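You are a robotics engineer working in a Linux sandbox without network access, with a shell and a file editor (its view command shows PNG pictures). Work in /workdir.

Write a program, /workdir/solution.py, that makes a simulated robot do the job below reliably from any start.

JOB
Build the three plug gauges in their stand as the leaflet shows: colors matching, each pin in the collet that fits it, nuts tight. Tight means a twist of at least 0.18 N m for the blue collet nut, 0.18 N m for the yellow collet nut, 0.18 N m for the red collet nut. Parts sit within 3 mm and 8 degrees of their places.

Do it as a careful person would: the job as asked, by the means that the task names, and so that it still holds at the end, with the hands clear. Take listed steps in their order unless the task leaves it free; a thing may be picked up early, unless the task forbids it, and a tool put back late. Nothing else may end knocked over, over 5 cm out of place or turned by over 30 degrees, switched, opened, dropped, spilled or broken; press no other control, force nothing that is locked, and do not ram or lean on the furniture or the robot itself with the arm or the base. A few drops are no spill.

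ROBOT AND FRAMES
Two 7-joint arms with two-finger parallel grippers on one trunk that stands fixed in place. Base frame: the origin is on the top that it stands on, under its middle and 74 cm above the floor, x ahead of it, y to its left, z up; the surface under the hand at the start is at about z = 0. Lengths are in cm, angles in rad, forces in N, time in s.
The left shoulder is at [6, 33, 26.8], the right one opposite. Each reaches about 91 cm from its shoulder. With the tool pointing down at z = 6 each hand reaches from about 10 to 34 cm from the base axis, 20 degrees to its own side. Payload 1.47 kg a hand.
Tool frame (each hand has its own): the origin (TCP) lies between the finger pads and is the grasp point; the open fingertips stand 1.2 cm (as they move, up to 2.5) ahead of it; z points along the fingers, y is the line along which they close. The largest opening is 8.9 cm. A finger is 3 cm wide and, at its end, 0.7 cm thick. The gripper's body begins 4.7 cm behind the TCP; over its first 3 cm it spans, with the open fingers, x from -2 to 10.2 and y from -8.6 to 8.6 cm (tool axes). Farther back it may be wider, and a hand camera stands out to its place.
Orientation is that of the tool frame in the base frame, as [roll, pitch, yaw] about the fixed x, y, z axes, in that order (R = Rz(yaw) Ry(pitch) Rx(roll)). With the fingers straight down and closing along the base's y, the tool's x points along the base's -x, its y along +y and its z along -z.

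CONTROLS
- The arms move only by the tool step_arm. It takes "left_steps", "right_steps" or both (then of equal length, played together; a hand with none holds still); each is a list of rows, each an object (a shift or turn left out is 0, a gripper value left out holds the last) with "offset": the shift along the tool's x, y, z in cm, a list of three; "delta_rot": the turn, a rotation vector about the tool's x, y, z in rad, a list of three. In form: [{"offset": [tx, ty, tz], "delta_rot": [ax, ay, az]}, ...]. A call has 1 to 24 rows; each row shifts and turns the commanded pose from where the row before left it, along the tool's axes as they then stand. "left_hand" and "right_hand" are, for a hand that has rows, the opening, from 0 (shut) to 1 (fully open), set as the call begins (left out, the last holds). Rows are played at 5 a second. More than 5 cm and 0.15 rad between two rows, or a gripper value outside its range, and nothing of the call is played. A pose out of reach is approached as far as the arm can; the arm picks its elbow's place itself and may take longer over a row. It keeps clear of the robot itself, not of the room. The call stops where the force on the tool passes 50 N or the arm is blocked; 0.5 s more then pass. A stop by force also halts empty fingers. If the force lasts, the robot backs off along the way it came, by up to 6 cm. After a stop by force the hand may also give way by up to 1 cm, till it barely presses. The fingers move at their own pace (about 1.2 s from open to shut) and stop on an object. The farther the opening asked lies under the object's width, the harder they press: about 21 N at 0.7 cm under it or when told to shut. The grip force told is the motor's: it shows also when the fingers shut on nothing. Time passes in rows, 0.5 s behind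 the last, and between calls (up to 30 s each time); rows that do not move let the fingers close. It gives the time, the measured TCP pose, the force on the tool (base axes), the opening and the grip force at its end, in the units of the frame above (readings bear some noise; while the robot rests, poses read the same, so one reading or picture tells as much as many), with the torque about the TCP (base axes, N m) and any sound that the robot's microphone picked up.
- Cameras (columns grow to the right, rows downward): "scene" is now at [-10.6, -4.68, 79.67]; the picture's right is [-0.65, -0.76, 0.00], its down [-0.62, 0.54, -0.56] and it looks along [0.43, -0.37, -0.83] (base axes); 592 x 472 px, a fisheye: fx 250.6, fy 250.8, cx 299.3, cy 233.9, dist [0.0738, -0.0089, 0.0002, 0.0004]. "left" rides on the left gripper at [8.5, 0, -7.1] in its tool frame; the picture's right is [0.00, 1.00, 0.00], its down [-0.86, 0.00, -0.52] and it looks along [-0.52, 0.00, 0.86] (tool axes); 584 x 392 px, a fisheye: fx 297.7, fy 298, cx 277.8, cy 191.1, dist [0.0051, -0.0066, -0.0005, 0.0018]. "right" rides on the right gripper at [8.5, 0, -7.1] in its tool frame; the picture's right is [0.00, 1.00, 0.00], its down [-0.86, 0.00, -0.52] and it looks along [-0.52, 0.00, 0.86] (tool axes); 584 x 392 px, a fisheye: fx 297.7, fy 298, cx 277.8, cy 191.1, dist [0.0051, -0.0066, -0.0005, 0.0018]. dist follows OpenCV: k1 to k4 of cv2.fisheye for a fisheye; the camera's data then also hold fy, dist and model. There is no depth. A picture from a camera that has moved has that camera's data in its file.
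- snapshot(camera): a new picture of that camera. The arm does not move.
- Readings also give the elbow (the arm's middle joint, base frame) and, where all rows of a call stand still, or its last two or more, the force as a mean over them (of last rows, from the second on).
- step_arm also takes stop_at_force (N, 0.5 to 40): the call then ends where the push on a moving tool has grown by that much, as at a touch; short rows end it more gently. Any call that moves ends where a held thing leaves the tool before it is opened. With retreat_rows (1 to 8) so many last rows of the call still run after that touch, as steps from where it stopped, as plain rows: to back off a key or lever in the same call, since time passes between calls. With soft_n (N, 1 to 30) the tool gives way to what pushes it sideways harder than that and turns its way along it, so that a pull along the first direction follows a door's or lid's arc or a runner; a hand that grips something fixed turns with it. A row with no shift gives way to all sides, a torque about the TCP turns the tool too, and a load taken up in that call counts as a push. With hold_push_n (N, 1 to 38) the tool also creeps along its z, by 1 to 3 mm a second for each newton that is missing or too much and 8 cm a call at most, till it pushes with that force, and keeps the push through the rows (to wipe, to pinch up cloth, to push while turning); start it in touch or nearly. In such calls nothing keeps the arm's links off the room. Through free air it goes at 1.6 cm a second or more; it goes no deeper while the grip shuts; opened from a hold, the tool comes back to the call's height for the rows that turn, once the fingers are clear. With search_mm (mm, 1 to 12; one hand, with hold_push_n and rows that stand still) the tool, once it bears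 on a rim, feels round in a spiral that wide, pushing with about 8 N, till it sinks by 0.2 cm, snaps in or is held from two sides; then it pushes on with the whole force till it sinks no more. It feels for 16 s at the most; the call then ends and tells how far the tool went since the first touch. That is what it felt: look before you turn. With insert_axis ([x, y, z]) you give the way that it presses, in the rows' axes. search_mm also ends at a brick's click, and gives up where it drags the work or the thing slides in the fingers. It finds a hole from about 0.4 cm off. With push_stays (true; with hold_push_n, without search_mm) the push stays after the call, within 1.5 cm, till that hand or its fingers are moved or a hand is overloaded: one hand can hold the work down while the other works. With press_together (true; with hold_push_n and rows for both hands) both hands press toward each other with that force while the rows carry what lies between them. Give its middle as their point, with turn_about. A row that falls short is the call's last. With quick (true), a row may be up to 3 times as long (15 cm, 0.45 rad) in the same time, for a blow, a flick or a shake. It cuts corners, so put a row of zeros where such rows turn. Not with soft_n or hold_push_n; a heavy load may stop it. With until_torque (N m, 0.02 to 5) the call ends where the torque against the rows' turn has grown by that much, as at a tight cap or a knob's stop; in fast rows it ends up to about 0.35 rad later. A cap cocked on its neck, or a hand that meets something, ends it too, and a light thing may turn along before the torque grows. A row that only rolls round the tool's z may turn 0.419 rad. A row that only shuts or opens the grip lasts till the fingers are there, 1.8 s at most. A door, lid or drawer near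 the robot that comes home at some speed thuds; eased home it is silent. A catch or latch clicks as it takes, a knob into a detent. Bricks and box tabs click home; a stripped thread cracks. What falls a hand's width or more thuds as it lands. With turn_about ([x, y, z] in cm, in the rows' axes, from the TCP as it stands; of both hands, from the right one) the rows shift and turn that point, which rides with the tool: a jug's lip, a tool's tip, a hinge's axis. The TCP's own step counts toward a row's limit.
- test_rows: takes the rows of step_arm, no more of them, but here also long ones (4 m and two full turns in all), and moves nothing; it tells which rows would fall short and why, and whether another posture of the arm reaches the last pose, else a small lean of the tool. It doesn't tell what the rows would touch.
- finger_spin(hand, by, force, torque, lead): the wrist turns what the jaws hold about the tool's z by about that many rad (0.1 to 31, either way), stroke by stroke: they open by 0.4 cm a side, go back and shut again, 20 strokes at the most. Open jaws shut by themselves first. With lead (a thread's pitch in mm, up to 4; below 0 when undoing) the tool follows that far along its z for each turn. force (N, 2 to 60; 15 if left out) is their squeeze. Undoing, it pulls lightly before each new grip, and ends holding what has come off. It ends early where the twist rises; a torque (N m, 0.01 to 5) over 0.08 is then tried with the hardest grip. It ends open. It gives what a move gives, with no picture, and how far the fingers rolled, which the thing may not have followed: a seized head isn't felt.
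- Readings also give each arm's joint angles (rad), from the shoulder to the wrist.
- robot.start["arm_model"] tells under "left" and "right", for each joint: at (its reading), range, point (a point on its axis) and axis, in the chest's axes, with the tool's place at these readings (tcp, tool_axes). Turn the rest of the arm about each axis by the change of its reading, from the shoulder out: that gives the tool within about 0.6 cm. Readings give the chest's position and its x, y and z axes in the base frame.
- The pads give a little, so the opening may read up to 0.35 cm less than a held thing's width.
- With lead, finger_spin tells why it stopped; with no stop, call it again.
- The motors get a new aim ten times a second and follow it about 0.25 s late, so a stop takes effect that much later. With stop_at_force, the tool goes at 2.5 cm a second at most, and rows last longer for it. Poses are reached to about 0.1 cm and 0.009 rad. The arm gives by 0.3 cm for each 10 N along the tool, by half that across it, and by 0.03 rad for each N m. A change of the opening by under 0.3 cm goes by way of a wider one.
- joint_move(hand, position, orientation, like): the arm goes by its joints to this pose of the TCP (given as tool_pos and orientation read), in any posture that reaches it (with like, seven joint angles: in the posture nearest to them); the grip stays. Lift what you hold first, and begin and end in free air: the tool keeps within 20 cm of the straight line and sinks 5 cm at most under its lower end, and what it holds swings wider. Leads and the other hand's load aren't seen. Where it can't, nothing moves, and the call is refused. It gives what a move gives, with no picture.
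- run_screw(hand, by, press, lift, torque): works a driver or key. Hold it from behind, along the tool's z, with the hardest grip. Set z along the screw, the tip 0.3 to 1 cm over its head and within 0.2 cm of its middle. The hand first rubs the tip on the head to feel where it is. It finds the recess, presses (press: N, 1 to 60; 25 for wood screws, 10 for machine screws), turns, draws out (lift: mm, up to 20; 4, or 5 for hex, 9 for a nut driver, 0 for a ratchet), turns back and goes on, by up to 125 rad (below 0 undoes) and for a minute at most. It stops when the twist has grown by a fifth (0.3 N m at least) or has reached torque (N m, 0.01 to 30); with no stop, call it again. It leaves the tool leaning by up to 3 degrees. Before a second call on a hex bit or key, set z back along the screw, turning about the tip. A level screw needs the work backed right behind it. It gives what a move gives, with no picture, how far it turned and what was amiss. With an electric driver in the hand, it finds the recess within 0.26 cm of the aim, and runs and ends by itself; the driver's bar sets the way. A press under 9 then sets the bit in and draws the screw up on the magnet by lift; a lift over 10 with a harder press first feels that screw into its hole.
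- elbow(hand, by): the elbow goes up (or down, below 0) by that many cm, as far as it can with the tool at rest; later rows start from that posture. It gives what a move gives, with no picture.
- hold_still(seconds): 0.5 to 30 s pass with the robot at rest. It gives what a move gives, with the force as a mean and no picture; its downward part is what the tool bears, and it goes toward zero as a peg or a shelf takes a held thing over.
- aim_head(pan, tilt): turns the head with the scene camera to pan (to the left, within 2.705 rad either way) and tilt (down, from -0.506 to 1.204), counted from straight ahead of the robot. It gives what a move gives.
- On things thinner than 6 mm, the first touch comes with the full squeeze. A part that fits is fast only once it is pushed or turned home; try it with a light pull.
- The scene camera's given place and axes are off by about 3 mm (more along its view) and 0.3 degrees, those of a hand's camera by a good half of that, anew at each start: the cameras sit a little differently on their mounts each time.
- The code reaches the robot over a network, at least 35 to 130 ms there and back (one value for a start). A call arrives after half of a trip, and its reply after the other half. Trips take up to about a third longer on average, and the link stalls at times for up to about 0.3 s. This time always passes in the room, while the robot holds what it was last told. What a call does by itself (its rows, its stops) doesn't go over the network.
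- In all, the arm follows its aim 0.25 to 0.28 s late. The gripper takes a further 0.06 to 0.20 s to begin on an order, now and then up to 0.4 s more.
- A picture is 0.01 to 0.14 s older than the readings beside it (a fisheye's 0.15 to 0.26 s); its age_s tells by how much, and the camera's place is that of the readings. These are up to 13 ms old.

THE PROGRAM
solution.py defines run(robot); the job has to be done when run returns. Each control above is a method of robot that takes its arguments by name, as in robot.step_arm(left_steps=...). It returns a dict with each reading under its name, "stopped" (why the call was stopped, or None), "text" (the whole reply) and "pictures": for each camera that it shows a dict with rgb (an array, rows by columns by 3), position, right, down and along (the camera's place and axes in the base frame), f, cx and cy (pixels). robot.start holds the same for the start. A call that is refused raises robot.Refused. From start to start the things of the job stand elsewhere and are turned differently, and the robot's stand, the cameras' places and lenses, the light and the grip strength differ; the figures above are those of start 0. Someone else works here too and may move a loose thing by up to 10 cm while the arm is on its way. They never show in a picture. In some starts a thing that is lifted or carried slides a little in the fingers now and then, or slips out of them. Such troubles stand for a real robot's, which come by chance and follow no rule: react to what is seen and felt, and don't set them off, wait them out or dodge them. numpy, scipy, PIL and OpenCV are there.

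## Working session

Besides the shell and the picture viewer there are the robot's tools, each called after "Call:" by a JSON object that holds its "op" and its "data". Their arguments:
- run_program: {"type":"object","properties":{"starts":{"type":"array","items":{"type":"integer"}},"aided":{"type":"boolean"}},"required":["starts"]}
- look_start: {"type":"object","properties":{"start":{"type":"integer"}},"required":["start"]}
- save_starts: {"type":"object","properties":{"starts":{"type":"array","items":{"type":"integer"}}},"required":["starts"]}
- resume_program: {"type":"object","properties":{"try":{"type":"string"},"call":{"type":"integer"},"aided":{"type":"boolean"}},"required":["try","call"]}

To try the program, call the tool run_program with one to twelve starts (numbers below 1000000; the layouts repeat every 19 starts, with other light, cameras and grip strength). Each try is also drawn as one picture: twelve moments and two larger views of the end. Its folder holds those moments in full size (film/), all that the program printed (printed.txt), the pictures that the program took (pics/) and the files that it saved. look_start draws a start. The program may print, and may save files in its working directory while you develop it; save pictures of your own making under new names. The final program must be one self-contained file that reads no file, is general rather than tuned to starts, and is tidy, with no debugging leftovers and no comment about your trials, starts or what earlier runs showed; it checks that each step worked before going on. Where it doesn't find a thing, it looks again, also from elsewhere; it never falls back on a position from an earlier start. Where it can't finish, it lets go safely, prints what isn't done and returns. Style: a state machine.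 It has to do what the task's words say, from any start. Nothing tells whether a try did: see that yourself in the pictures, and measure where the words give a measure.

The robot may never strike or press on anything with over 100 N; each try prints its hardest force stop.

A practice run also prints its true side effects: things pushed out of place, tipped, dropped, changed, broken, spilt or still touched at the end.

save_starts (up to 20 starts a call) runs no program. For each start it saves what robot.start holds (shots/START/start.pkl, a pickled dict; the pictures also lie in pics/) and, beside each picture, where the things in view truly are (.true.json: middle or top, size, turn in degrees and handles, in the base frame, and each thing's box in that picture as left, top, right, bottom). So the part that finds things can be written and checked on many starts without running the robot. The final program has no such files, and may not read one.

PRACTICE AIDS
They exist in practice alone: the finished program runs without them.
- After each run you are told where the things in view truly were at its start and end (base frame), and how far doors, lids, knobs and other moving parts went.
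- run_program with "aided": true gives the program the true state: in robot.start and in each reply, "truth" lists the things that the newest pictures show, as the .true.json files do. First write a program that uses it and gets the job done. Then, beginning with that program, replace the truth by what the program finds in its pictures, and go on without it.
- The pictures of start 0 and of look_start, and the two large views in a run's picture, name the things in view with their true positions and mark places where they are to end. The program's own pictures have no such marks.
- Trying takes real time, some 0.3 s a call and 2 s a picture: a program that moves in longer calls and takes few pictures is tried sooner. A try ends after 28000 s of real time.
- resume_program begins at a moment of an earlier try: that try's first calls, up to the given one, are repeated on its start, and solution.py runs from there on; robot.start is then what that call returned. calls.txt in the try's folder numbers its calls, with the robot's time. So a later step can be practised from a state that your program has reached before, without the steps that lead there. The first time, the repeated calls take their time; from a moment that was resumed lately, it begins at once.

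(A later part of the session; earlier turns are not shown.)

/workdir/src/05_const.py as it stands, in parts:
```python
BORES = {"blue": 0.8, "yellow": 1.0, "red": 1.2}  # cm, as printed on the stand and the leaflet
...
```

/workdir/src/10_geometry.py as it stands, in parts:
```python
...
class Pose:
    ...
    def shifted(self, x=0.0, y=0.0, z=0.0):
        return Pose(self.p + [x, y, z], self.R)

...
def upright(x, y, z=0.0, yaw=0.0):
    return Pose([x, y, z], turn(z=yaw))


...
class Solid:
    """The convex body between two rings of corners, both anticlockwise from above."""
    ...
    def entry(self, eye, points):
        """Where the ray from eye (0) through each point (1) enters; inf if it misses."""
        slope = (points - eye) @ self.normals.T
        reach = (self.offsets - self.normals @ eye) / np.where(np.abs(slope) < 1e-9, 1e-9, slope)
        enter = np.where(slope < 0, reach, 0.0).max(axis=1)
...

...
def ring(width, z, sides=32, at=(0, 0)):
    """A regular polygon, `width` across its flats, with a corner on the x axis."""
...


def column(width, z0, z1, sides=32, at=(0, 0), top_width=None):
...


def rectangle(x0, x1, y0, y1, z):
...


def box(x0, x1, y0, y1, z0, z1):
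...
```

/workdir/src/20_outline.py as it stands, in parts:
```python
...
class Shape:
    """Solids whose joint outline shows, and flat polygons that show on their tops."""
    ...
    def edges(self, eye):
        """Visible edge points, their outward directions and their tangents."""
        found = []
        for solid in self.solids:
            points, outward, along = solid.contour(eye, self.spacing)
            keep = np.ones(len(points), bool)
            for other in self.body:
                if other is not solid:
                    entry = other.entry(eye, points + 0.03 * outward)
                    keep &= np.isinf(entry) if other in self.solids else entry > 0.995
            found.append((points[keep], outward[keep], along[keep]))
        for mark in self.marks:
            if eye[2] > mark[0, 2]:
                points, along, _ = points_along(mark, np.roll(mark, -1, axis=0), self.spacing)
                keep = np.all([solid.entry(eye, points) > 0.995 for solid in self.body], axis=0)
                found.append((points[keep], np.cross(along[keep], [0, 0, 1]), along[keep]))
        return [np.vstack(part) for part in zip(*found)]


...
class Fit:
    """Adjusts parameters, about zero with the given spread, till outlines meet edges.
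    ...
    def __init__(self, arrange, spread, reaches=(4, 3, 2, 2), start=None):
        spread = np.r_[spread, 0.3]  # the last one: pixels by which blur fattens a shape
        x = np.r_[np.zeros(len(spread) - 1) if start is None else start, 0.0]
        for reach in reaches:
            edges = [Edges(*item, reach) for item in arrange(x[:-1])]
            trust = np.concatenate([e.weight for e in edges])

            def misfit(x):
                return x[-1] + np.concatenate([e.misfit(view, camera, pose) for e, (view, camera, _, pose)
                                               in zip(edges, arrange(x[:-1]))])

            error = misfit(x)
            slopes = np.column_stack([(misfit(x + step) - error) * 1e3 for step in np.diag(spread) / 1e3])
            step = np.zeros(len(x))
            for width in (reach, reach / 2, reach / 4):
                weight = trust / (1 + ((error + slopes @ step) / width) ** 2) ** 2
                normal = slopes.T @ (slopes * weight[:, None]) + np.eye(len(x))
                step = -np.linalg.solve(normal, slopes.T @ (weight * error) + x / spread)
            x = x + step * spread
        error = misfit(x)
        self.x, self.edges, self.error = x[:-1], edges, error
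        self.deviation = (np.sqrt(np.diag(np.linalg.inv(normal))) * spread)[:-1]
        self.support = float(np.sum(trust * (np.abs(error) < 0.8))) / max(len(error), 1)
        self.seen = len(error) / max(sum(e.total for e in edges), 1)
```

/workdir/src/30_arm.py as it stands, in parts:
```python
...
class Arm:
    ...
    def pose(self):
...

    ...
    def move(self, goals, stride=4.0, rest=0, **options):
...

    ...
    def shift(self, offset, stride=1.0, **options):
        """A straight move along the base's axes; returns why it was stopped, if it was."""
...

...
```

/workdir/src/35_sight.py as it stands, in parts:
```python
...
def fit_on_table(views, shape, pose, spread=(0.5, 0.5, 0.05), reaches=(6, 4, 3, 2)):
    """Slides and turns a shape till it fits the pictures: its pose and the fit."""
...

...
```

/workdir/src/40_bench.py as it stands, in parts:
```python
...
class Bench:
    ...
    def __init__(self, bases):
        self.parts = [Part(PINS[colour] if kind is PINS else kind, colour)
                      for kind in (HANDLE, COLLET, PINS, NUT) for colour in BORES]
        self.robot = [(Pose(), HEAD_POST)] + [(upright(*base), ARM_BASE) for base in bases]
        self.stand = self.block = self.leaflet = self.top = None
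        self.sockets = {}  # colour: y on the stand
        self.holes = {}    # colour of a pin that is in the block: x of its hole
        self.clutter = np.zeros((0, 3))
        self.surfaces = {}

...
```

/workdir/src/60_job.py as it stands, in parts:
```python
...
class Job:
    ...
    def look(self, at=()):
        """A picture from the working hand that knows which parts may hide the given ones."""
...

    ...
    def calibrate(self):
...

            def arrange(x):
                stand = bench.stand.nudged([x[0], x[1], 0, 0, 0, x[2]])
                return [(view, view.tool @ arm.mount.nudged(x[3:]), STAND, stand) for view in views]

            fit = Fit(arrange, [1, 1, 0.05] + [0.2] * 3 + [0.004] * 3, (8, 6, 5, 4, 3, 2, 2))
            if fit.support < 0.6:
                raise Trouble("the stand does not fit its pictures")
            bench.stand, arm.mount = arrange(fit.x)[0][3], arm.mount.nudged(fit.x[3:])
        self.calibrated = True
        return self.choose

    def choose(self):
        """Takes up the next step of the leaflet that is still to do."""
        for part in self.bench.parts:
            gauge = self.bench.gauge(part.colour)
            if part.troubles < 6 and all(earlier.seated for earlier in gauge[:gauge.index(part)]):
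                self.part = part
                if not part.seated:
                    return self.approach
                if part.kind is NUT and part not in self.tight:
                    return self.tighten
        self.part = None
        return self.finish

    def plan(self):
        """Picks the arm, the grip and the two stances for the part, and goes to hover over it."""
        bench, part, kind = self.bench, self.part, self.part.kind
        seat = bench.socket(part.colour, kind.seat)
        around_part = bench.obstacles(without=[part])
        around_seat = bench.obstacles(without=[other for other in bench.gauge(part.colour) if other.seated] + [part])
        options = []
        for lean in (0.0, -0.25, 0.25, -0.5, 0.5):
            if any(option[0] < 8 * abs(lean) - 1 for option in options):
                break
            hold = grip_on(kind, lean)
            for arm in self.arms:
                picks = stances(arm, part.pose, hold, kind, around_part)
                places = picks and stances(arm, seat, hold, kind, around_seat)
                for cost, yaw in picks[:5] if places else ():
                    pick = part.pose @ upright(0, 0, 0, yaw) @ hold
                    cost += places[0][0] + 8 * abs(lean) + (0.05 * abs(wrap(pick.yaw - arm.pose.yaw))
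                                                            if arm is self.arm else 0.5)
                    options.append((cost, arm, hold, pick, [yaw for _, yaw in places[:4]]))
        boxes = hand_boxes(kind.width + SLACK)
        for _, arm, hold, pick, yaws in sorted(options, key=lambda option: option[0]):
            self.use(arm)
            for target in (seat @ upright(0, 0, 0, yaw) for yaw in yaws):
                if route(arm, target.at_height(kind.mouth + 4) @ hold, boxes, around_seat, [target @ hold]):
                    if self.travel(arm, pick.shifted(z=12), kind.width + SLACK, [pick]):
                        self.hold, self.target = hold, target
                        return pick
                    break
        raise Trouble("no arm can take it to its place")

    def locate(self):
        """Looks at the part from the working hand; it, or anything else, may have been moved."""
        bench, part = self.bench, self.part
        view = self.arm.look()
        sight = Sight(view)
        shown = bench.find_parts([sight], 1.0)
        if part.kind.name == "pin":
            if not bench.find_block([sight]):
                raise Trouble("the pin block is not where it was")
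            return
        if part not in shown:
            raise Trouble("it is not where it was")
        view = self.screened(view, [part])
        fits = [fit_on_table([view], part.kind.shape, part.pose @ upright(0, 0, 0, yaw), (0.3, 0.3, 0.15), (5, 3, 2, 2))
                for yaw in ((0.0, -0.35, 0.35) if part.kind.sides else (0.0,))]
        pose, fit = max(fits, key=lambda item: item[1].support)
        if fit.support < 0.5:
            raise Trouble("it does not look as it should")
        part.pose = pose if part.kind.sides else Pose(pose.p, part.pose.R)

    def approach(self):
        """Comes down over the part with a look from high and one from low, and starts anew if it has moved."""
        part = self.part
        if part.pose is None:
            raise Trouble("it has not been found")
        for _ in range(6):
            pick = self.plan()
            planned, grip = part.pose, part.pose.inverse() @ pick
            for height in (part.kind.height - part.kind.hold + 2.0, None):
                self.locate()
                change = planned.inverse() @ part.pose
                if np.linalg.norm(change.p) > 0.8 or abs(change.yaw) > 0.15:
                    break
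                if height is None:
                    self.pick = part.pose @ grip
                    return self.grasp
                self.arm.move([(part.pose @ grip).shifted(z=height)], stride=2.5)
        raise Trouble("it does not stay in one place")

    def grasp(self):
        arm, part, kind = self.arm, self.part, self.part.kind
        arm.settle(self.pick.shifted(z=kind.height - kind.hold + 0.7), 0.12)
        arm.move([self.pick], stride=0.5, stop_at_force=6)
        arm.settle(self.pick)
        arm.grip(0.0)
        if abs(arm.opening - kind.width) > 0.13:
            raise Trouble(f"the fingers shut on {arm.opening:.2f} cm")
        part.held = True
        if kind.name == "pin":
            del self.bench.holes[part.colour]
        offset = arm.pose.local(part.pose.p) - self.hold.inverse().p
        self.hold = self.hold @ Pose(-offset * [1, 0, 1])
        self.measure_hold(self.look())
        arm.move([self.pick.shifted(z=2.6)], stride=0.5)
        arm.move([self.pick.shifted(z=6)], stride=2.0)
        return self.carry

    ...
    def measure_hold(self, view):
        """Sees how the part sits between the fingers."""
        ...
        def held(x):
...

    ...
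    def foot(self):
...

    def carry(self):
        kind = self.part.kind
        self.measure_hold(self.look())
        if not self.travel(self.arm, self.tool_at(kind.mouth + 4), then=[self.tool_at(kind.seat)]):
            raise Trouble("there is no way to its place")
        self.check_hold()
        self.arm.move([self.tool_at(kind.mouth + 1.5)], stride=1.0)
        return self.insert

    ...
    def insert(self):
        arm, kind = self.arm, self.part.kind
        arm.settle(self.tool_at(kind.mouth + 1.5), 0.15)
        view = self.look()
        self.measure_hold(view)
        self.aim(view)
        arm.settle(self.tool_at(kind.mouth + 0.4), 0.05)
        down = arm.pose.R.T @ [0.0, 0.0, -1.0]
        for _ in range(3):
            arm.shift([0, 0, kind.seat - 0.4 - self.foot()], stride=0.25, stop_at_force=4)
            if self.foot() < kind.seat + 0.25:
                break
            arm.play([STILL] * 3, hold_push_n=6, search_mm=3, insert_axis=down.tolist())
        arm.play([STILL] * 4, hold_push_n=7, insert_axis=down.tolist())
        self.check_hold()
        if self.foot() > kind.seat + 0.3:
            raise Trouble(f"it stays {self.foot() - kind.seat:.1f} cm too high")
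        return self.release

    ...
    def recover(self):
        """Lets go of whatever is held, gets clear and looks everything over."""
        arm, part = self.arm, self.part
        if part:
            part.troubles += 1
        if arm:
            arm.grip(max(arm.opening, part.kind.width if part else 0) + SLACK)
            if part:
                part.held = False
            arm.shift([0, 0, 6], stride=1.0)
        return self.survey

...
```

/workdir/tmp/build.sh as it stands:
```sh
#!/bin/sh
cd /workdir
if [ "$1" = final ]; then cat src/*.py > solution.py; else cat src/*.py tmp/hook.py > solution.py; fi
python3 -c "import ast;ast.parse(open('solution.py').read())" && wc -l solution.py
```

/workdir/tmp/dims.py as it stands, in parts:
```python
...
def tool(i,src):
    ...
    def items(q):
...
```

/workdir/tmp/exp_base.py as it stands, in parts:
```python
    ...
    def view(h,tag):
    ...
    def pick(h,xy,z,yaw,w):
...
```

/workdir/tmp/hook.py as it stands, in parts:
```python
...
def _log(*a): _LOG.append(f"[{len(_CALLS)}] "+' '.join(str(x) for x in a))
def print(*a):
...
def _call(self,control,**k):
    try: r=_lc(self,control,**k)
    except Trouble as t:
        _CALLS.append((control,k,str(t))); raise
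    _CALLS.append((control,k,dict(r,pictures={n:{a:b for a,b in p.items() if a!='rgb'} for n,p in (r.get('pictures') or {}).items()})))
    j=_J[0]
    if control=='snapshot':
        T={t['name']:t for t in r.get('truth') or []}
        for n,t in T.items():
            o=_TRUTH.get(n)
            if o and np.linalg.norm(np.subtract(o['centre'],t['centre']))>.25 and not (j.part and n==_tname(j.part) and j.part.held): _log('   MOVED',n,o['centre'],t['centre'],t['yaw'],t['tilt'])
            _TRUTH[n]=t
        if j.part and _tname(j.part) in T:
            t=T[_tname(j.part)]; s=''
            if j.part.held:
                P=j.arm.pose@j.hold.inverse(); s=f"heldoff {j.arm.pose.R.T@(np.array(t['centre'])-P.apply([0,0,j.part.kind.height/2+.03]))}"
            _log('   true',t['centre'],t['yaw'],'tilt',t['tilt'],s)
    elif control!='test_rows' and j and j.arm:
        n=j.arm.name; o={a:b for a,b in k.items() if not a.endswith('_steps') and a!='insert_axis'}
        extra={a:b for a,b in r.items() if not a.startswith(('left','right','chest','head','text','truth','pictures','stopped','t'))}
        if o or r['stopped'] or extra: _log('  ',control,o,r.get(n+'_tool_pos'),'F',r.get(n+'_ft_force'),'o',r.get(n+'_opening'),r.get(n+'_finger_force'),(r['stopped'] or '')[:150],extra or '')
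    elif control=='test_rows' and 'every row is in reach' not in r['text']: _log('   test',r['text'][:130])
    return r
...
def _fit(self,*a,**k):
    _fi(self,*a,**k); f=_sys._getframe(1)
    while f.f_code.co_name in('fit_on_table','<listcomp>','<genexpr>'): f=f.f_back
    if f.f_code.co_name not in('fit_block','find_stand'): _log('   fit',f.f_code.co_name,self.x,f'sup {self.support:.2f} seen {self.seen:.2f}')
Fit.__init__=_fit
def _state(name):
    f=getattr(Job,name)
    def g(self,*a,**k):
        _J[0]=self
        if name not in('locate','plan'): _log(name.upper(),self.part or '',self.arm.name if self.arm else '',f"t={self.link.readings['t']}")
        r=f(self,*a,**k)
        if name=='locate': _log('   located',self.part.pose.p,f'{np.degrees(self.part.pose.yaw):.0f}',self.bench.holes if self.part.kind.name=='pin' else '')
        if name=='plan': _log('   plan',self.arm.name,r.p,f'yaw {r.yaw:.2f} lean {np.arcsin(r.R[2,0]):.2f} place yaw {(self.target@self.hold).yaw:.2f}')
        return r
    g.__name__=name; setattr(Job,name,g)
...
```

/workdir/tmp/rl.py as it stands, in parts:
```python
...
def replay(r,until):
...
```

View /workdir/tmp/a.png

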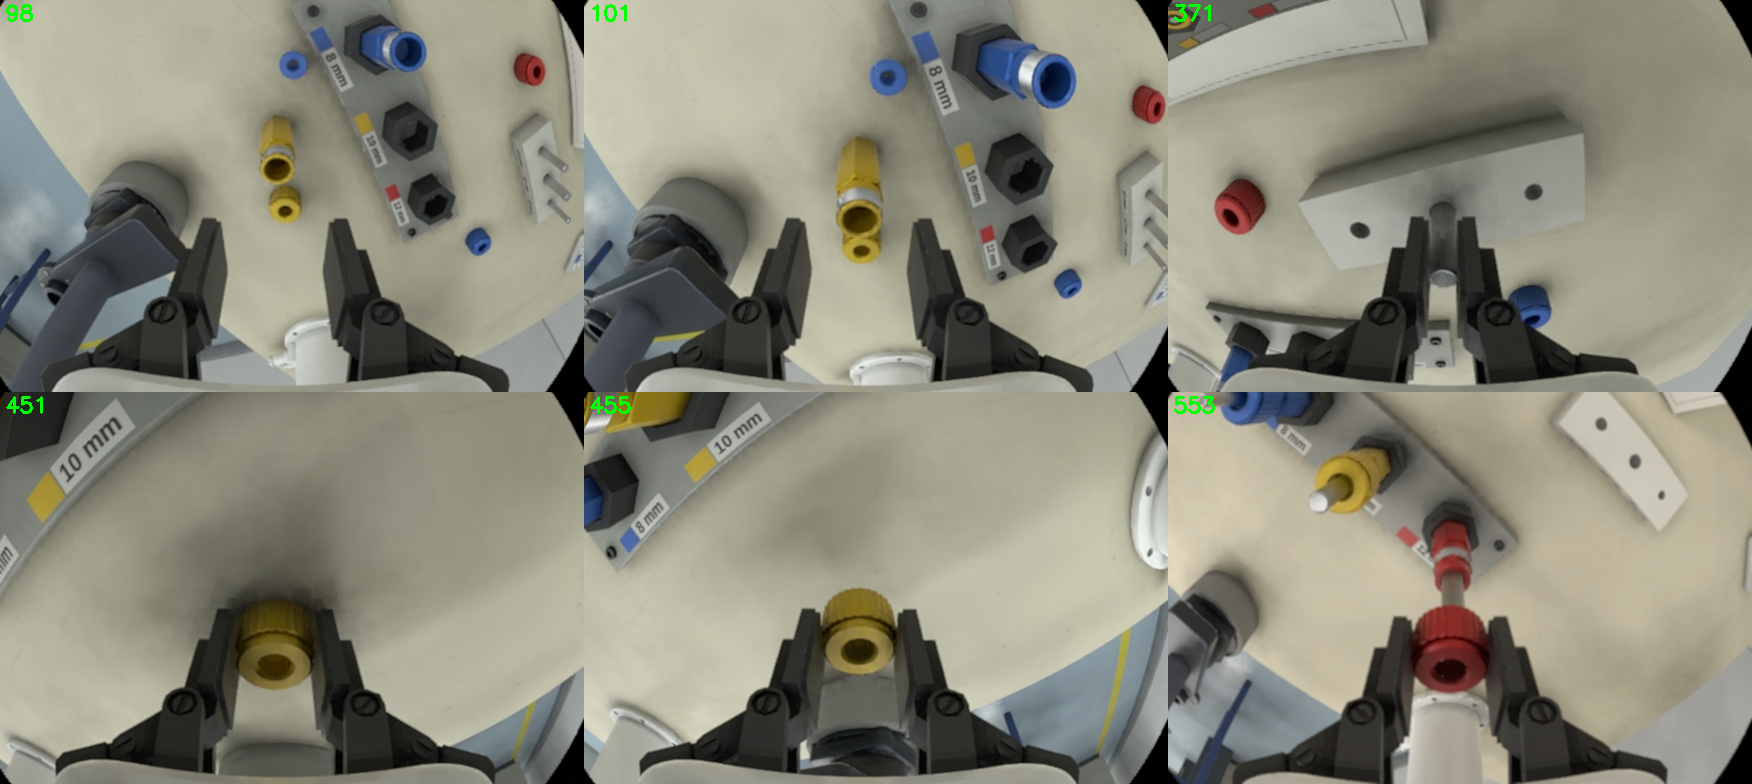

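```bash
cd /workdir; cat > src/25_things.py <<'E'
# ----------------------------------------------------------------------------
# The things of the job (cm). A part's frame is at its foot, z along its axis.
# ----------------------------------------------------------------------------

def surface(solids, spacing):
    return np.vstack([solid.surface(spacing) for solid in solids])


class Part:
    """A part of one gauge: its shape, how it is held, where it goes, and where it is."""

    def __init__(self, colour, name, solids, marks, width, hold, mouth, seat, painted=None, sides=0):
        self.colour, self.name, self.width, self.sides = colour, name, width, sides
        self.shape = Shape(solids, marks, spacing=0.12)
        self.coarse = Shape(solids, spacing=0.3)
        self.paint = Shape(painted or solids, spacing=0.3)
        self.height = max(solid.corners[:, 2].max() for solid in solids)
        self.points = surface(solids, 0.5)
        self.hold = hold    # the fingertips' height over the foot
        self.mouth = mouth  # the foot's height over the table where it starts to go in
        self.seat = seat    # and where it is home
        self.pose = None    # as long as it hasn't been found
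        self.seated = self.held = False
        self.troubles = 0

    def __str__(self):
        return f"{self.colour} {self.name}"


def gauge_parts(colour):
    """The parts of one gauge, in the order in which they go in."""
    bore, grip = BORES[colour], column(2.38, 0.1, 5.85, 6)
    return [Part(colour, "handle", [grip, column(2.28, 5.85, 8.05), column(2.28, 8.05, 8.2, top_width=2.08)],
                 [ring(1.62, 8.13)], width=2.38, hold=3.7, mouth=3.8, seat=1.2,
                 painted=[grip, column(2.28, 5.85, 6.7)], sides=6),
            Part(colour, "collet", [column(1.57, 0.08, 2.05), column(2.06, 2.05, 2.87)],
                 [ring(bore + 0.04, 2.81)], width=2.07, hold=2.17, mouth=9.4, seat=7.38),
            Part(colour, "pin", [column(bore, 0.05, PIN_LENGTH)], [], width=bore, hold=4.4, mouth=10.25, seat=7.2),
            Part(colour, "nut", [column(3.14, 0.04, 1.87), column(3.04, 1.87, 2.22, top_width=2.82)],
                 [ring(bore + 0.3, 2.19)], width=3.08, hold=0.37, mouth=13.6, seat=8.85)]


PIN_LENGTH = 6.35
SOCKETS = (8.0, 0.0, -8.0)  # along the stand's y; its x points away from the labels
PLATE = box(-4.2, 3.0, -13.2, 13.2, 0.0, 1.2)
STAND = Shape([column(4.0, 1.2, 3.8, 6, at=(0, y)) for y in SOCKETS],
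              [rectangle(-3.9, -2.7, y + y0, y + y1, 1.22) for y in SOCKETS for y0, y1 in ((-2.7, 0.9), (0.95, 2.8))],
              plain=[PLATE], spacing=0.3)
SWATCH = np.array([-3.3, 1.9, 1.22])  # the colour on a label, from its socket

HOLES = (-4.5, 0.0, 4.5)  # along the pin block's x
HOLE_FLOOR = 0.5
BLOCK = box(-7.2, 7.2, -2.5, 2.5, 0.0, 2.6)
LEAFLET = Solid(rectangle(-9.7, 9.7, -21, 21, 0.0), rectangle(-0.3, 0.3, -21, 21, 26.5))
HEAD_POST = [column(10.4, 0, 4.6), column(7.5, 4.6, 9), box(-12, 7.5, -2.7, 2.7, 9, 11.1),
             Solid(ring(4.6, 11, at=(-1.5, 0)), ring(4.6, 60, at=(-12.5, 0)))]
ARM_BASE = [column(12.8, 0, 2), column(10, 2, 17), column(13, 17, 33)]


def block_shape(holes):
    """The pin block with pins in it; holes tells the hole of each pin by its colour."""
    pins = [column(BORES[colour], 2.6, HOLE_FLOOR + PIN_LENGTH, at=(x, 0)) for colour, x in holes.items()]
    return Shape(pins, [BLOCK.corners[4:]], plain=[BLOCK], spacing=0.2)
E
python3 - <<'E'
import re
def sub(f,*pairs):
    s=open(f).read()
    for a,b in pairs:
        assert a in s,(f,a); s=s.replace(a,b)
    open(f,'w').write(s)
sub('src/20_outline.py',("solid.entry(eye, points) > 0.995 for solid in self.body","solid.entry(eye, points + [0, 0, 0.1]) > 0.995 for solid in self.body"),
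 ('''        self.seen = len(error) / max(sum(e.total for e in edges), 1)
''','''        self.seen = len(error) / max(sum(e.total for e in edges), 1)


def best_fit(arrange, spread, starts, reaches=(4, 3, 2, 2)):
    """The best of the fits from several starts."""
    return max((Fit(arrange, spread, reaches, start) for start in starts), key=lambda fit: fit.support)
'''))
for f in ('src/35_sight.py','src/40_bench.py','src/50_plan.py','src/60_job.py','tmp/hook.py','tmp/t11.py'):
    s=open(f).read()
    s=s.replace('part.kind.','part.').replace('p.kind.','p.')
    s=s.replace('part.kind is NUT','part.name == "nut"')
    s=s.replace('bench, part, kind = self.bench, self.part, self.part.kind','bench, part = self.bench, self.part').replace('arm, part, kind = self.arm, self.part, self.part.kind','arm, part = self.arm, self.part').replace('kind = self.part.kind','part = self.part').replace('arm, part = self.arm, self.part.kind','arm, part = self.arm, self.part').replace('arm, kind = self.arm, self.part.kind','arm, part = self.arm, self.part')
    if f.startswith('src/5') or f.startswith('src/6'): s=re.sub(r'\bkind\b','part',s); s=re.sub(r'\bNUT\b','part',s)
    open(f,'w').write(s)
sub('src/40_bench.py',('''[Part(PINS[colour] if kind is PINS else kind, colour)
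                      for kind in (HANDLE, COLLET, PINS, NUT) for colour in BORES]''','''[part for step in zip(*map(gauge_parts, BORES)) for part in step]'''))
sub('src/60_job.py',('''        fit = Fit(lambda x: [(view, view.pose, self.part.shape, view.tool @ held(x))],
                  [0.1, 0.05, 0.1, 0.02], (6, 4, 3, 2, 2))
        if fit.support < 0.35:
''','''        def arrange(x):
            return [(view, view.pose, self.part.shape, view.tool @ held(x))]

        fit = Fit(arrange, [0.1, 0.05, 0.1, 0.02], (3, 2, 2))
        if fit.support < 0.7:
            down = -view.tool.R[2]
            slid = best_fit(arrange, [0.15, 0.05, 1.0, 0.08],
                            [[*down * slide, 0] for slide in np.arange(0.2, self.part.height - self.part.hold, 0.3)])
            fit = slid if slid.support > fit.support + 0.1 else fit
        if fit.support < 0.3:
'''),
('''        fits = [fit_on_table([view], part.shape, part.pose @ upright(0, 0, 0, yaw), (0.3, 0.3, 0.15), (5, 3, 2, 2))
                for yaw in ((0.0, -0.35, 0.35) if part.sides else (0.0,))]
''','''        fits = [fit_on_table([view], part.shape, part.pose @ upright(0, 0, 0, yaw), (0.3, 0.3, 0.15), (reach, 3, 2, 2))
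                for yaw in ((0.0, -0.35, 0.35) if part.sides else (0.0,)) for reach in (2, 5)]
'''),
('''        if arm:
            arm.grip(''','''        if part and part.held:
            arm.shift([0, 0, -self.foot()], stride=0.5, stop_at_force=4)
        if arm:
            arm.grip('''),
('''        self.measure_hold(self.look())
        arm.move([self.pick.shifted(z=2.6)]''','''        arm.move([self.pick.shifted(z=2.6)]'''))
s=open('tmp/hook.py').read()
s=s.replace("if f.f_code.co_name not in('fit_block','find_stand')","if f.f_code.co_name not in('fit_block','find_stand','best_fit')").replace("def _state(name):","""_bf=best_fit
def best_fit(*a,**k):
    f=_bf(*a,**k); _log('   best',_sys._getframe(1).f_code.co_name,f.x,f'sup {f.support:.2f}'); return f
def _state(name):""")
s=s.replace("    j=_J[0]\n","    j=_J[0]\n    if r.get('sound') or 'thud' in r['text'] or 'heard' in r['text']: _log('   SOUND',[l for l in r['text'].split('\\n') if 'thud' in l or 'sound' in l or 'heard' in l])\n")
open('tmp/hook.py','w').write(s)
E
grep -n "kind" src/*.py; tmp/build.sh; python3 -c "
exec(open('tmp/rl.py').read().split('if __name__')[0]); j=replay('7',70); print(j.part,j.part.pose.p)"
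```

```text
1360 solution.py
END until
blue handle [19.584 26.464  0.   ]
```

```bash
cd /workdir && cat tmp/build.sh && wc -l src/*.py && cat src/00_head.py src/05_const.py src/10_geometry.py src/20_outline.py
```

```text
#!/bin/sh
cd /workdir
if [ "$1" = final ]; then cat src/*.py > solution.py; else cat src/*.py tmp/hook.py > solution.py; fi
python3 -c "import ast;ast.parse(open('solution.py').read())" && wc -l solution.py
    9 src/00_head.py
   14 src/05_const.py
  205 src/10_geometry.py
  107 src/20_outline.py
   63 src/25_things.py
  164 src/30_arm.py
  111 src/35_sight.py
  183 src/40_bench.py
   61 src/50_plan.py
  380 src/60_job.py
 1297 total
"""Builds the three plug gauges in their stand, in the order of the leaflet."""

import copy
import itertools

import cv2
import numpy as np
from scipy import ndimage
from scipy.spatial.transform import Rotation
BORES = {"blue": 0.8, "yellow": 1.0, "red": 1.2}  # cm, as printed on the stand and the leaflet
TWIST = 0.26      # N m put on a nut; 0.18 is tight
PITCH = 0.15      # cm, of the nuts' thread
NUT_HOME = 8.4    # height of a tight nut's foot

MAX_OPENING = 8.9
TIP = 2.48        # how far the fingertips stand ahead of the TCP when they hold a part
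WRIST = 24.7      # from the TCP back to the wrist
SHOULDER = 26.8
SLACK = 1.8       # by how much the fingers open wider than a part
ROOMY = 2.0       # a gap that is wide enough for any move
STILL = {"offset": [0.0, 0.0, 0.0]}


# ----------------------------------------------------------------------------
# Geometry: poses, the fisheye camera and convex solids
# ----------------------------------------------------------------------------

def unit(v):
    v = np.asarray(v, float)
    return v / (np.linalg.norm(v, axis=-1, keepdims=True) + 1e-12)


def wrap(angle, period=2 * np.pi):
    return (angle + period / 2) % period - period / 2


def turn(x=0.0, y=0.0, z=0.0):
    """Rotation matrix of a rotation vector."""
    return Rotation.from_rotvec([x, y, z]).as_matrix()


def rotvec(matrix):
    return Rotation.from_matrix(matrix).as_rotvec()


class Pose:
    """A rigid frame: position p (cm) and axes R."""

    def __init__(self, p=(0, 0, 0), R=None):
        self.p = np.array(p, float)
        self.R = np.eye(3) if R is None else np.array(R, float)

    def __matmul__(self, other):
        return Pose(self.p + self.R @ other.p, self.R @ other.R)

    def inverse(self):
        return Pose(-self.R.T @ self.p, self.R.T)

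    def apply(self, points):
        return np.asarray(points, float) @ self.R.T + self.p

    def local(self, points):
        return (np.asarray(points, float) - self.p) @ self.R

    def shifted(self, x=0.0, y=0.0, z=0.0):
        return Pose(self.p + [x, y, z], self.R)

    def at_height(self, z):
        return Pose([self.p[0], self.p[1], z], self.R)

    def nudged(self, step):
        """Shifted by step[:3] and turned by step[3:], along the parent's axes."""
        return Pose(self.p + step[:3], turn(*step[3:]) @ self.R)

    @property
    def yaw(self):
        """Heading, taken from the y axis so that it also serves for a tool."""
        return np.arctan2(-self.R[0, 1], self.R[1, 1])


def upright(x, y, z=0.0, yaw=0.0):
    return Pose([x, y, z], turn(z=yaw))


def tool_down(x, y, z, yaw=0.0, lean=0.0):
    """Fingers down; at yaw 0 the camera is on the robot's side and looks ahead."""
    return Pose([x, y, z], turn(z=yaw) @ np.diag([-1.0, 1.0, -1.0]) @ turn(y=lean))


class View:
    """A picture and the fisheye camera that took it."""

    def __init__(self, picture, pose=None):
        self.rgb = np.ascontiguousarray(picture["rgb"]).astype(np.float32)
        axes = np.array([picture["right"], picture["down"], picture["along"]], float).T
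        self.pose = pose or Pose(picture["position"], Rotation.from_matrix(axes).as_matrix())
        self.focal = np.array([picture["f"], picture.get("fy", picture["f"])], float)
        self.centre = np.array([picture["cx"], picture["cy"]], float)
        self.fisheye = picture.get("model") == "fisheye"
        self.dist = np.array(picture["dist"][:4], float) if self.fisheye else np.zeros(4)
        self.size = np.array(self.rgb.shape[1::-1])
        self.blockers = []

    def _stretch(self, angle):
        if not self.fisheye:
            return np.tan(np.minimum(angle, 1.5)) / angle
        a, k = angle * angle, self.dist
        return 1 + a * (k[0] + a * (k[1] + a * (k[2] + a * k[3])))

    def project(self, points, pose=None):
        q = (pose or self.pose).local(points)
        radius = np.hypot(q[..., 0], q[..., 1]) + 1e-9
        angle = np.arctan2(radius, q[..., 2])
        scale = angle * self._stretch(angle) / radius
        return q[..., :2] * scale[..., None] * self.focal + self.centre

    def rays(self, pixels):
        m = (np.asarray(pixels, float) - self.centre) / self.focal
        radius = np.linalg.norm(m, axis=-1) + 1e-9
        angle = radius if self.fisheye else np.arctan(radius)
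        for _ in range(6 * self.fisheye):
            angle = radius / self._stretch(angle)
        side = m * (np.sin(angle) / radius)[..., None]
        return np.concatenate([side, np.cos(angle)[..., None]], -1) @ self.pose.R.T

    def on_level(self, pixels, z):
        rays = self.rays(pixels)
        return self.pose.p + rays * ((z - self.pose.p[2]) / np.minimum(rays[..., 2], -1e-3))[..., None]

    def inside(self, pixels, margin=3):
        within = np.all((pixels >= margin) & (pixels <= self.size - 1 - margin), axis=-1)
        return within & (np.linalg.norm((pixels - self.centre) / self.focal, axis=-1) < 1.03)

    def sample(self, image, pixels):
        flat = np.asarray(pixels, np.float32).reshape(-1, pixels.shape[-2], 2)
        values = cv2.remap(image, flat[..., 0], flat[..., 1], cv2.INTER_LINEAR,
                           borderMode=cv2.BORDER_REPLICATE)
        return values.reshape(pixels.shape[:-1] + image.shape[2:])

    def hidden(self, points):
        """Which points lie behind one of the known blockers."""
        result = np.zeros(len(points), bool)
        for pose, solids in self.blockers:
            eye, local = pose.local(self.pose.p), pose.local(points)
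            for solid in solids:
                result |= solid.entry(eye, local) < 0.995
        return result


class Solid:
    """The convex body between two rings of corners, both anticlockwise from above."""

    def __init__(self, low, high):
        low, high = np.array(low, float), np.array(high, float)
        n = len(low)
        ring, after = np.arange(n), (np.arange(n) + 1) % n
        sides = unit(np.cross(low[after] - low, high - low))
        cap = unit(np.cross(low[1] - low[0], low[2] - low[1]))
        self.corners = np.vstack([low, high])
        self.normals = np.vstack([sides, -cap, cap])
        self.offsets = np.sum(self.normals * np.vstack([low, low[0], high[0]]), axis=1)
        self.starts = np.vstack([low, high, low[after]])
        self.ends = np.vstack([low[after], high[after], high[after]])
        self.faces = np.column_stack([np.tile(ring, 3), np.r_[[n] * n, [n + 1] * n, after]])

    def contour(self, eye, spacing):
        """Points on the outline as seen from eye, and the outward direction at each."""
        facing = self.normals @ eye > self.offsets
        edges = np.flatnonzero(facing[self.faces[:, 0]] != facing[self.faces[:, 1]])
        points, along, index = points_along(self.starts[edges], self.ends[edges], spacing)
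        outward = unit(np.cross(along, points - eye))
        side = np.sum(outward * self.normals[self.faces[edges][index]].sum(axis=1), axis=1)
        return points, outward * np.sign(side)[:, None], along

    def entry(self, eye, points):
        """Where the ray from eye (0) through each point (1) enters; inf if it misses."""
        slope = (points - eye) @ self.normals.T
        reach = (self.offsets - self.normals @ eye) / np.where(np.abs(slope) < 1e-9, 1e-9, slope)
        enter = np.where(slope < 0, reach, 0.0).max(axis=1)
        leave = np.where(slope >= 0, reach, np.inf).min(axis=1)
        return np.where(enter < leave, enter, np.inf)

    def surface(self, spacing):
        """Points spread over the sides and the top."""
        low, high = np.split(self.corners, 2)
        rings = [low + (high - low) * share for share in spaced(np.linalg.norm(high - low, axis=1).max(), spacing)]
        middle = high.mean(axis=0)
        rings += [middle + (high - middle) * share
                  for share in spaced(np.abs(self.normals[:-2] @ middle - self.offsets[:-2]).max(), spacing)[:-1]]
        points = np.vstack([np.vstack([corners, points_along(corners, np.roll(corners, -1, axis=0), spacing / 2)[0]])
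                            for corners in rings])
        return points[np.unique(np.round(points / spacing / 0.7), axis=0, return_index=True)[1]]

    def distance(self, points):
        """How far the points are outside (a little too low near the edges)."""
        return (points @ self.normals.T - self.offsets).max(axis=-1)


def spaced(length, spacing):
    """Shares from 0 to 1 that cut a length into steps of at most spacing."""
    return np.linspace(0, 1, int(np.ceil(length / spacing)) + 1)


def points_along(starts, ends, spacing):
    """Evenly spread points on segments, their directions and the segment of each."""
    counts = np.maximum(1, np.round(np.linalg.norm(ends - starts, axis=1) / spacing)).astype(int)
    index = np.repeat(np.arange(len(starts)), counts)
    share = (np.arange(len(index)) - np.repeat(np.cumsum(counts) - counts, counts) + 0.5) / counts[index]
    return starts[index] + (ends - starts)[index] * share[:, None], unit(ends - starts)[index], index


def ring(width, z, sides=32, at=(0, 0)):
    """A regular polygon, `width` across its flats, with a corner on the x axis."""
    angles = np.arange(sides) * 2 * np.pi / sides
    radius = width / 2 / np.cos(np.pi / sides) ** (1 if sides < 12 else 0.67)
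    return np.column_stack([at[0] + radius * np.cos(angles), at[1] + radius * np.sin(angles), np.full(sides, z)])


def column(width, z0, z1, sides=32, at=(0, 0), top_width=None):
    return Solid(ring(width, z0, sides, at), ring(top_width or width, z1, sides, at))


def rectangle(x0, x1, y0, y1, z):
    return np.array([[x0, y0, z], [x1, y0, z], [x1, y1, z], [x0, y1, z]], float)


def box(x0, x1, y0, y1, z0, z1):
    return Solid(rectangle(x0, x1, y0, y1, z0), rectangle(x0, x1, y0, y1, z1))


# ----------------------------------------------------------------------------
# Fitting the outline of a known shape to the edges in pictures
# ----------------------------------------------------------------------------

class Shape:
    """Solids whose joint outline shows, and flat polygons that show on their tops."""

    def __init__(self, solids, marks=(), plain=(), spacing=0.15):
        self.solids, self.marks, self.plain = list(solids), list(marks), list(plain)
        self.spacing = spacing
        self.body = self.solids + self.plain

    def edges(self, eye):
        """Visible edge points, their outward directions and their tangents."""
        found = []
        for solid in self.solids:
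            points, outward, along = solid.contour(eye, self.spacing)
            keep = np.ones(len(points), bool)
            for other in self.body:
                if other is not solid:
                    entry = other.entry(eye, points + 0.03 * outward)
                    keep &= np.isinf(entry) if other in self.solids else entry > 0.995
            found.append((points[keep], outward[keep], along[keep]))
        for mark in self.marks:
            if eye[2] > mark[0, 2]:
                points, along, _ = points_along(mark, np.roll(mark, -1, axis=0), self.spacing)
                keep = np.all([solid.entry(eye, points + [0, 0, 0.1]) > 0.995 for solid in self.body], axis=0)
                found.append((points[keep], np.cross(along[keep], [0, 0, 1]), along[keep]))
        return [np.vstack(part) for part in zip(*found)]


class Edges:
    """The edges of one picture that lie next to a shape's projected outline."""

    def __init__(self, view, camera, shape, pose, reach):
        points, outward, along = shape.edges(pose.local(camera.p))
        world = pose.apply(points)
        pixels = view.project(world, camera)
        self.total = len(points)
        keep = view.inside(pixels, reach + 2) & ~view.hidden(world)
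        points, outward, along, pixels = points[keep], outward[keep], along[keep], pixels[keep]
        tangent = view.project(pose.apply(points + 0.02 * along), camera) - pixels
        normal = unit(tangent[:, ::-1] * [1, -1])
        beside = view.project(pose.apply(points + 0.02 * outward), camera) - pixels
        normal *= np.sign(np.sum(normal * beside, axis=1))[:, None]
        self.points, self.normal = points, normal
        self.pixels, self.weight = pixels, np.zeros(len(points))
        if len(points):
            self._search(view, reach)

    def _search(self, view, reach):
        steps = np.arange(-reach - 1, reach + 1.01, 0.5)
        line = self.pixels[:, None] + steps[:, None] * self.normal[:, None]
        aside = self.normal[:, None, ::-1] * [1, -1]
        profile = sum(view.sample(view.rgb, line + k * aside) for k in (-1, 0, 1)) / 3
        slope = np.linalg.norm(profile[:, 2:] - profile[:, :-2], axis=2)
        slope = ndimage.gaussian_filter1d(slope, 0.8, axis=1, mode="nearest")
        left, mid, right = slope[:, :-2], slope[:, 1:-1], slope[:, 2:]
        where = steps[2:-2]
        score = mid * ((mid > left) & (mid >= right)) * np.exp(-0.5 * (where / reach) ** 2)
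        rows, best = np.arange(len(score)), score.argmax(axis=1)
        a, b, c = left[rows, best], mid[rows, best], right[rows, best]
        shift = where[best] + 0.25 * np.clip((c - a) / np.maximum(2 * b - a - c, 1e-6), -1, 1)
        self.pixels = self.pixels + shift[:, None] * self.normal
        self.weight = (score[rows, best] > 0) * np.clip((b - 2.0) / 8.0, 0, 1)

    def misfit(self, view, camera, pose):
        return np.sum((view.project(pose.apply(self.points), camera) - self.pixels) * self.normal, axis=1)


class Fit:
    """Adjusts parameters, about zero with the given spread, till outlines meet edges.

    arrange(parameters) lists (view, camera pose, shape, shape pose).
    """

    def __init__(self, arrange, spread, reaches=(4, 3, 2, 2), start=None):
        spread = np.r_[spread, 0.3]  # the last one: pixels by which blur fattens a shape
        x = np.r_[np.zeros(len(spread) - 1) if start is None else start, 0.0]
        for reach in reaches:
            edges = [Edges(*item, reach) for item in arrange(x[:-1])]
            trust = np.concatenate([e.weight for e in edges])

            def misfit(x):
                return x[-1] + np.concatenate([e.misfit(view, camera, pose) for e, (view, camera, _, pose)
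                                               in zip(edges, arrange(x[:-1]))])

            error = misfit(x)
            slopes = np.column_stack([(misfit(x + step) - error) * 1e3 for step in np.diag(spread) / 1e3])
            step = np.zeros(len(x))
            for width in (reach, reach / 2, reach / 4):
                weight = trust / (1 + ((error + slopes @ step) / width) ** 2) ** 2
                normal = slopes.T @ (slopes * weight[:, None]) + np.eye(len(x))
                step = -np.linalg.solve(normal, slopes.T @ (weight * error) + x / spread)
            x = x + step * spread
        error = misfit(x)
        self.x, self.edges, self.error = x[:-1], edges, error
        self.deviation = (np.sqrt(np.diag(np.linalg.inv(normal))) * spread)[:-1]
        self.support = float(np.sum(trust * (np.abs(error) < 0.8))) / max(len(error), 1)
        self.seen = len(error) / max(sum(e.total for e in edges), 1)


def best_fit(arrange, spread, starts, reaches=(4, 3, 2, 2)):
    """The best of the fits from several starts."""
    return max((Fit(arrange, spread, reaches, start) for start in starts), key=lambda fit: fit.support)
```

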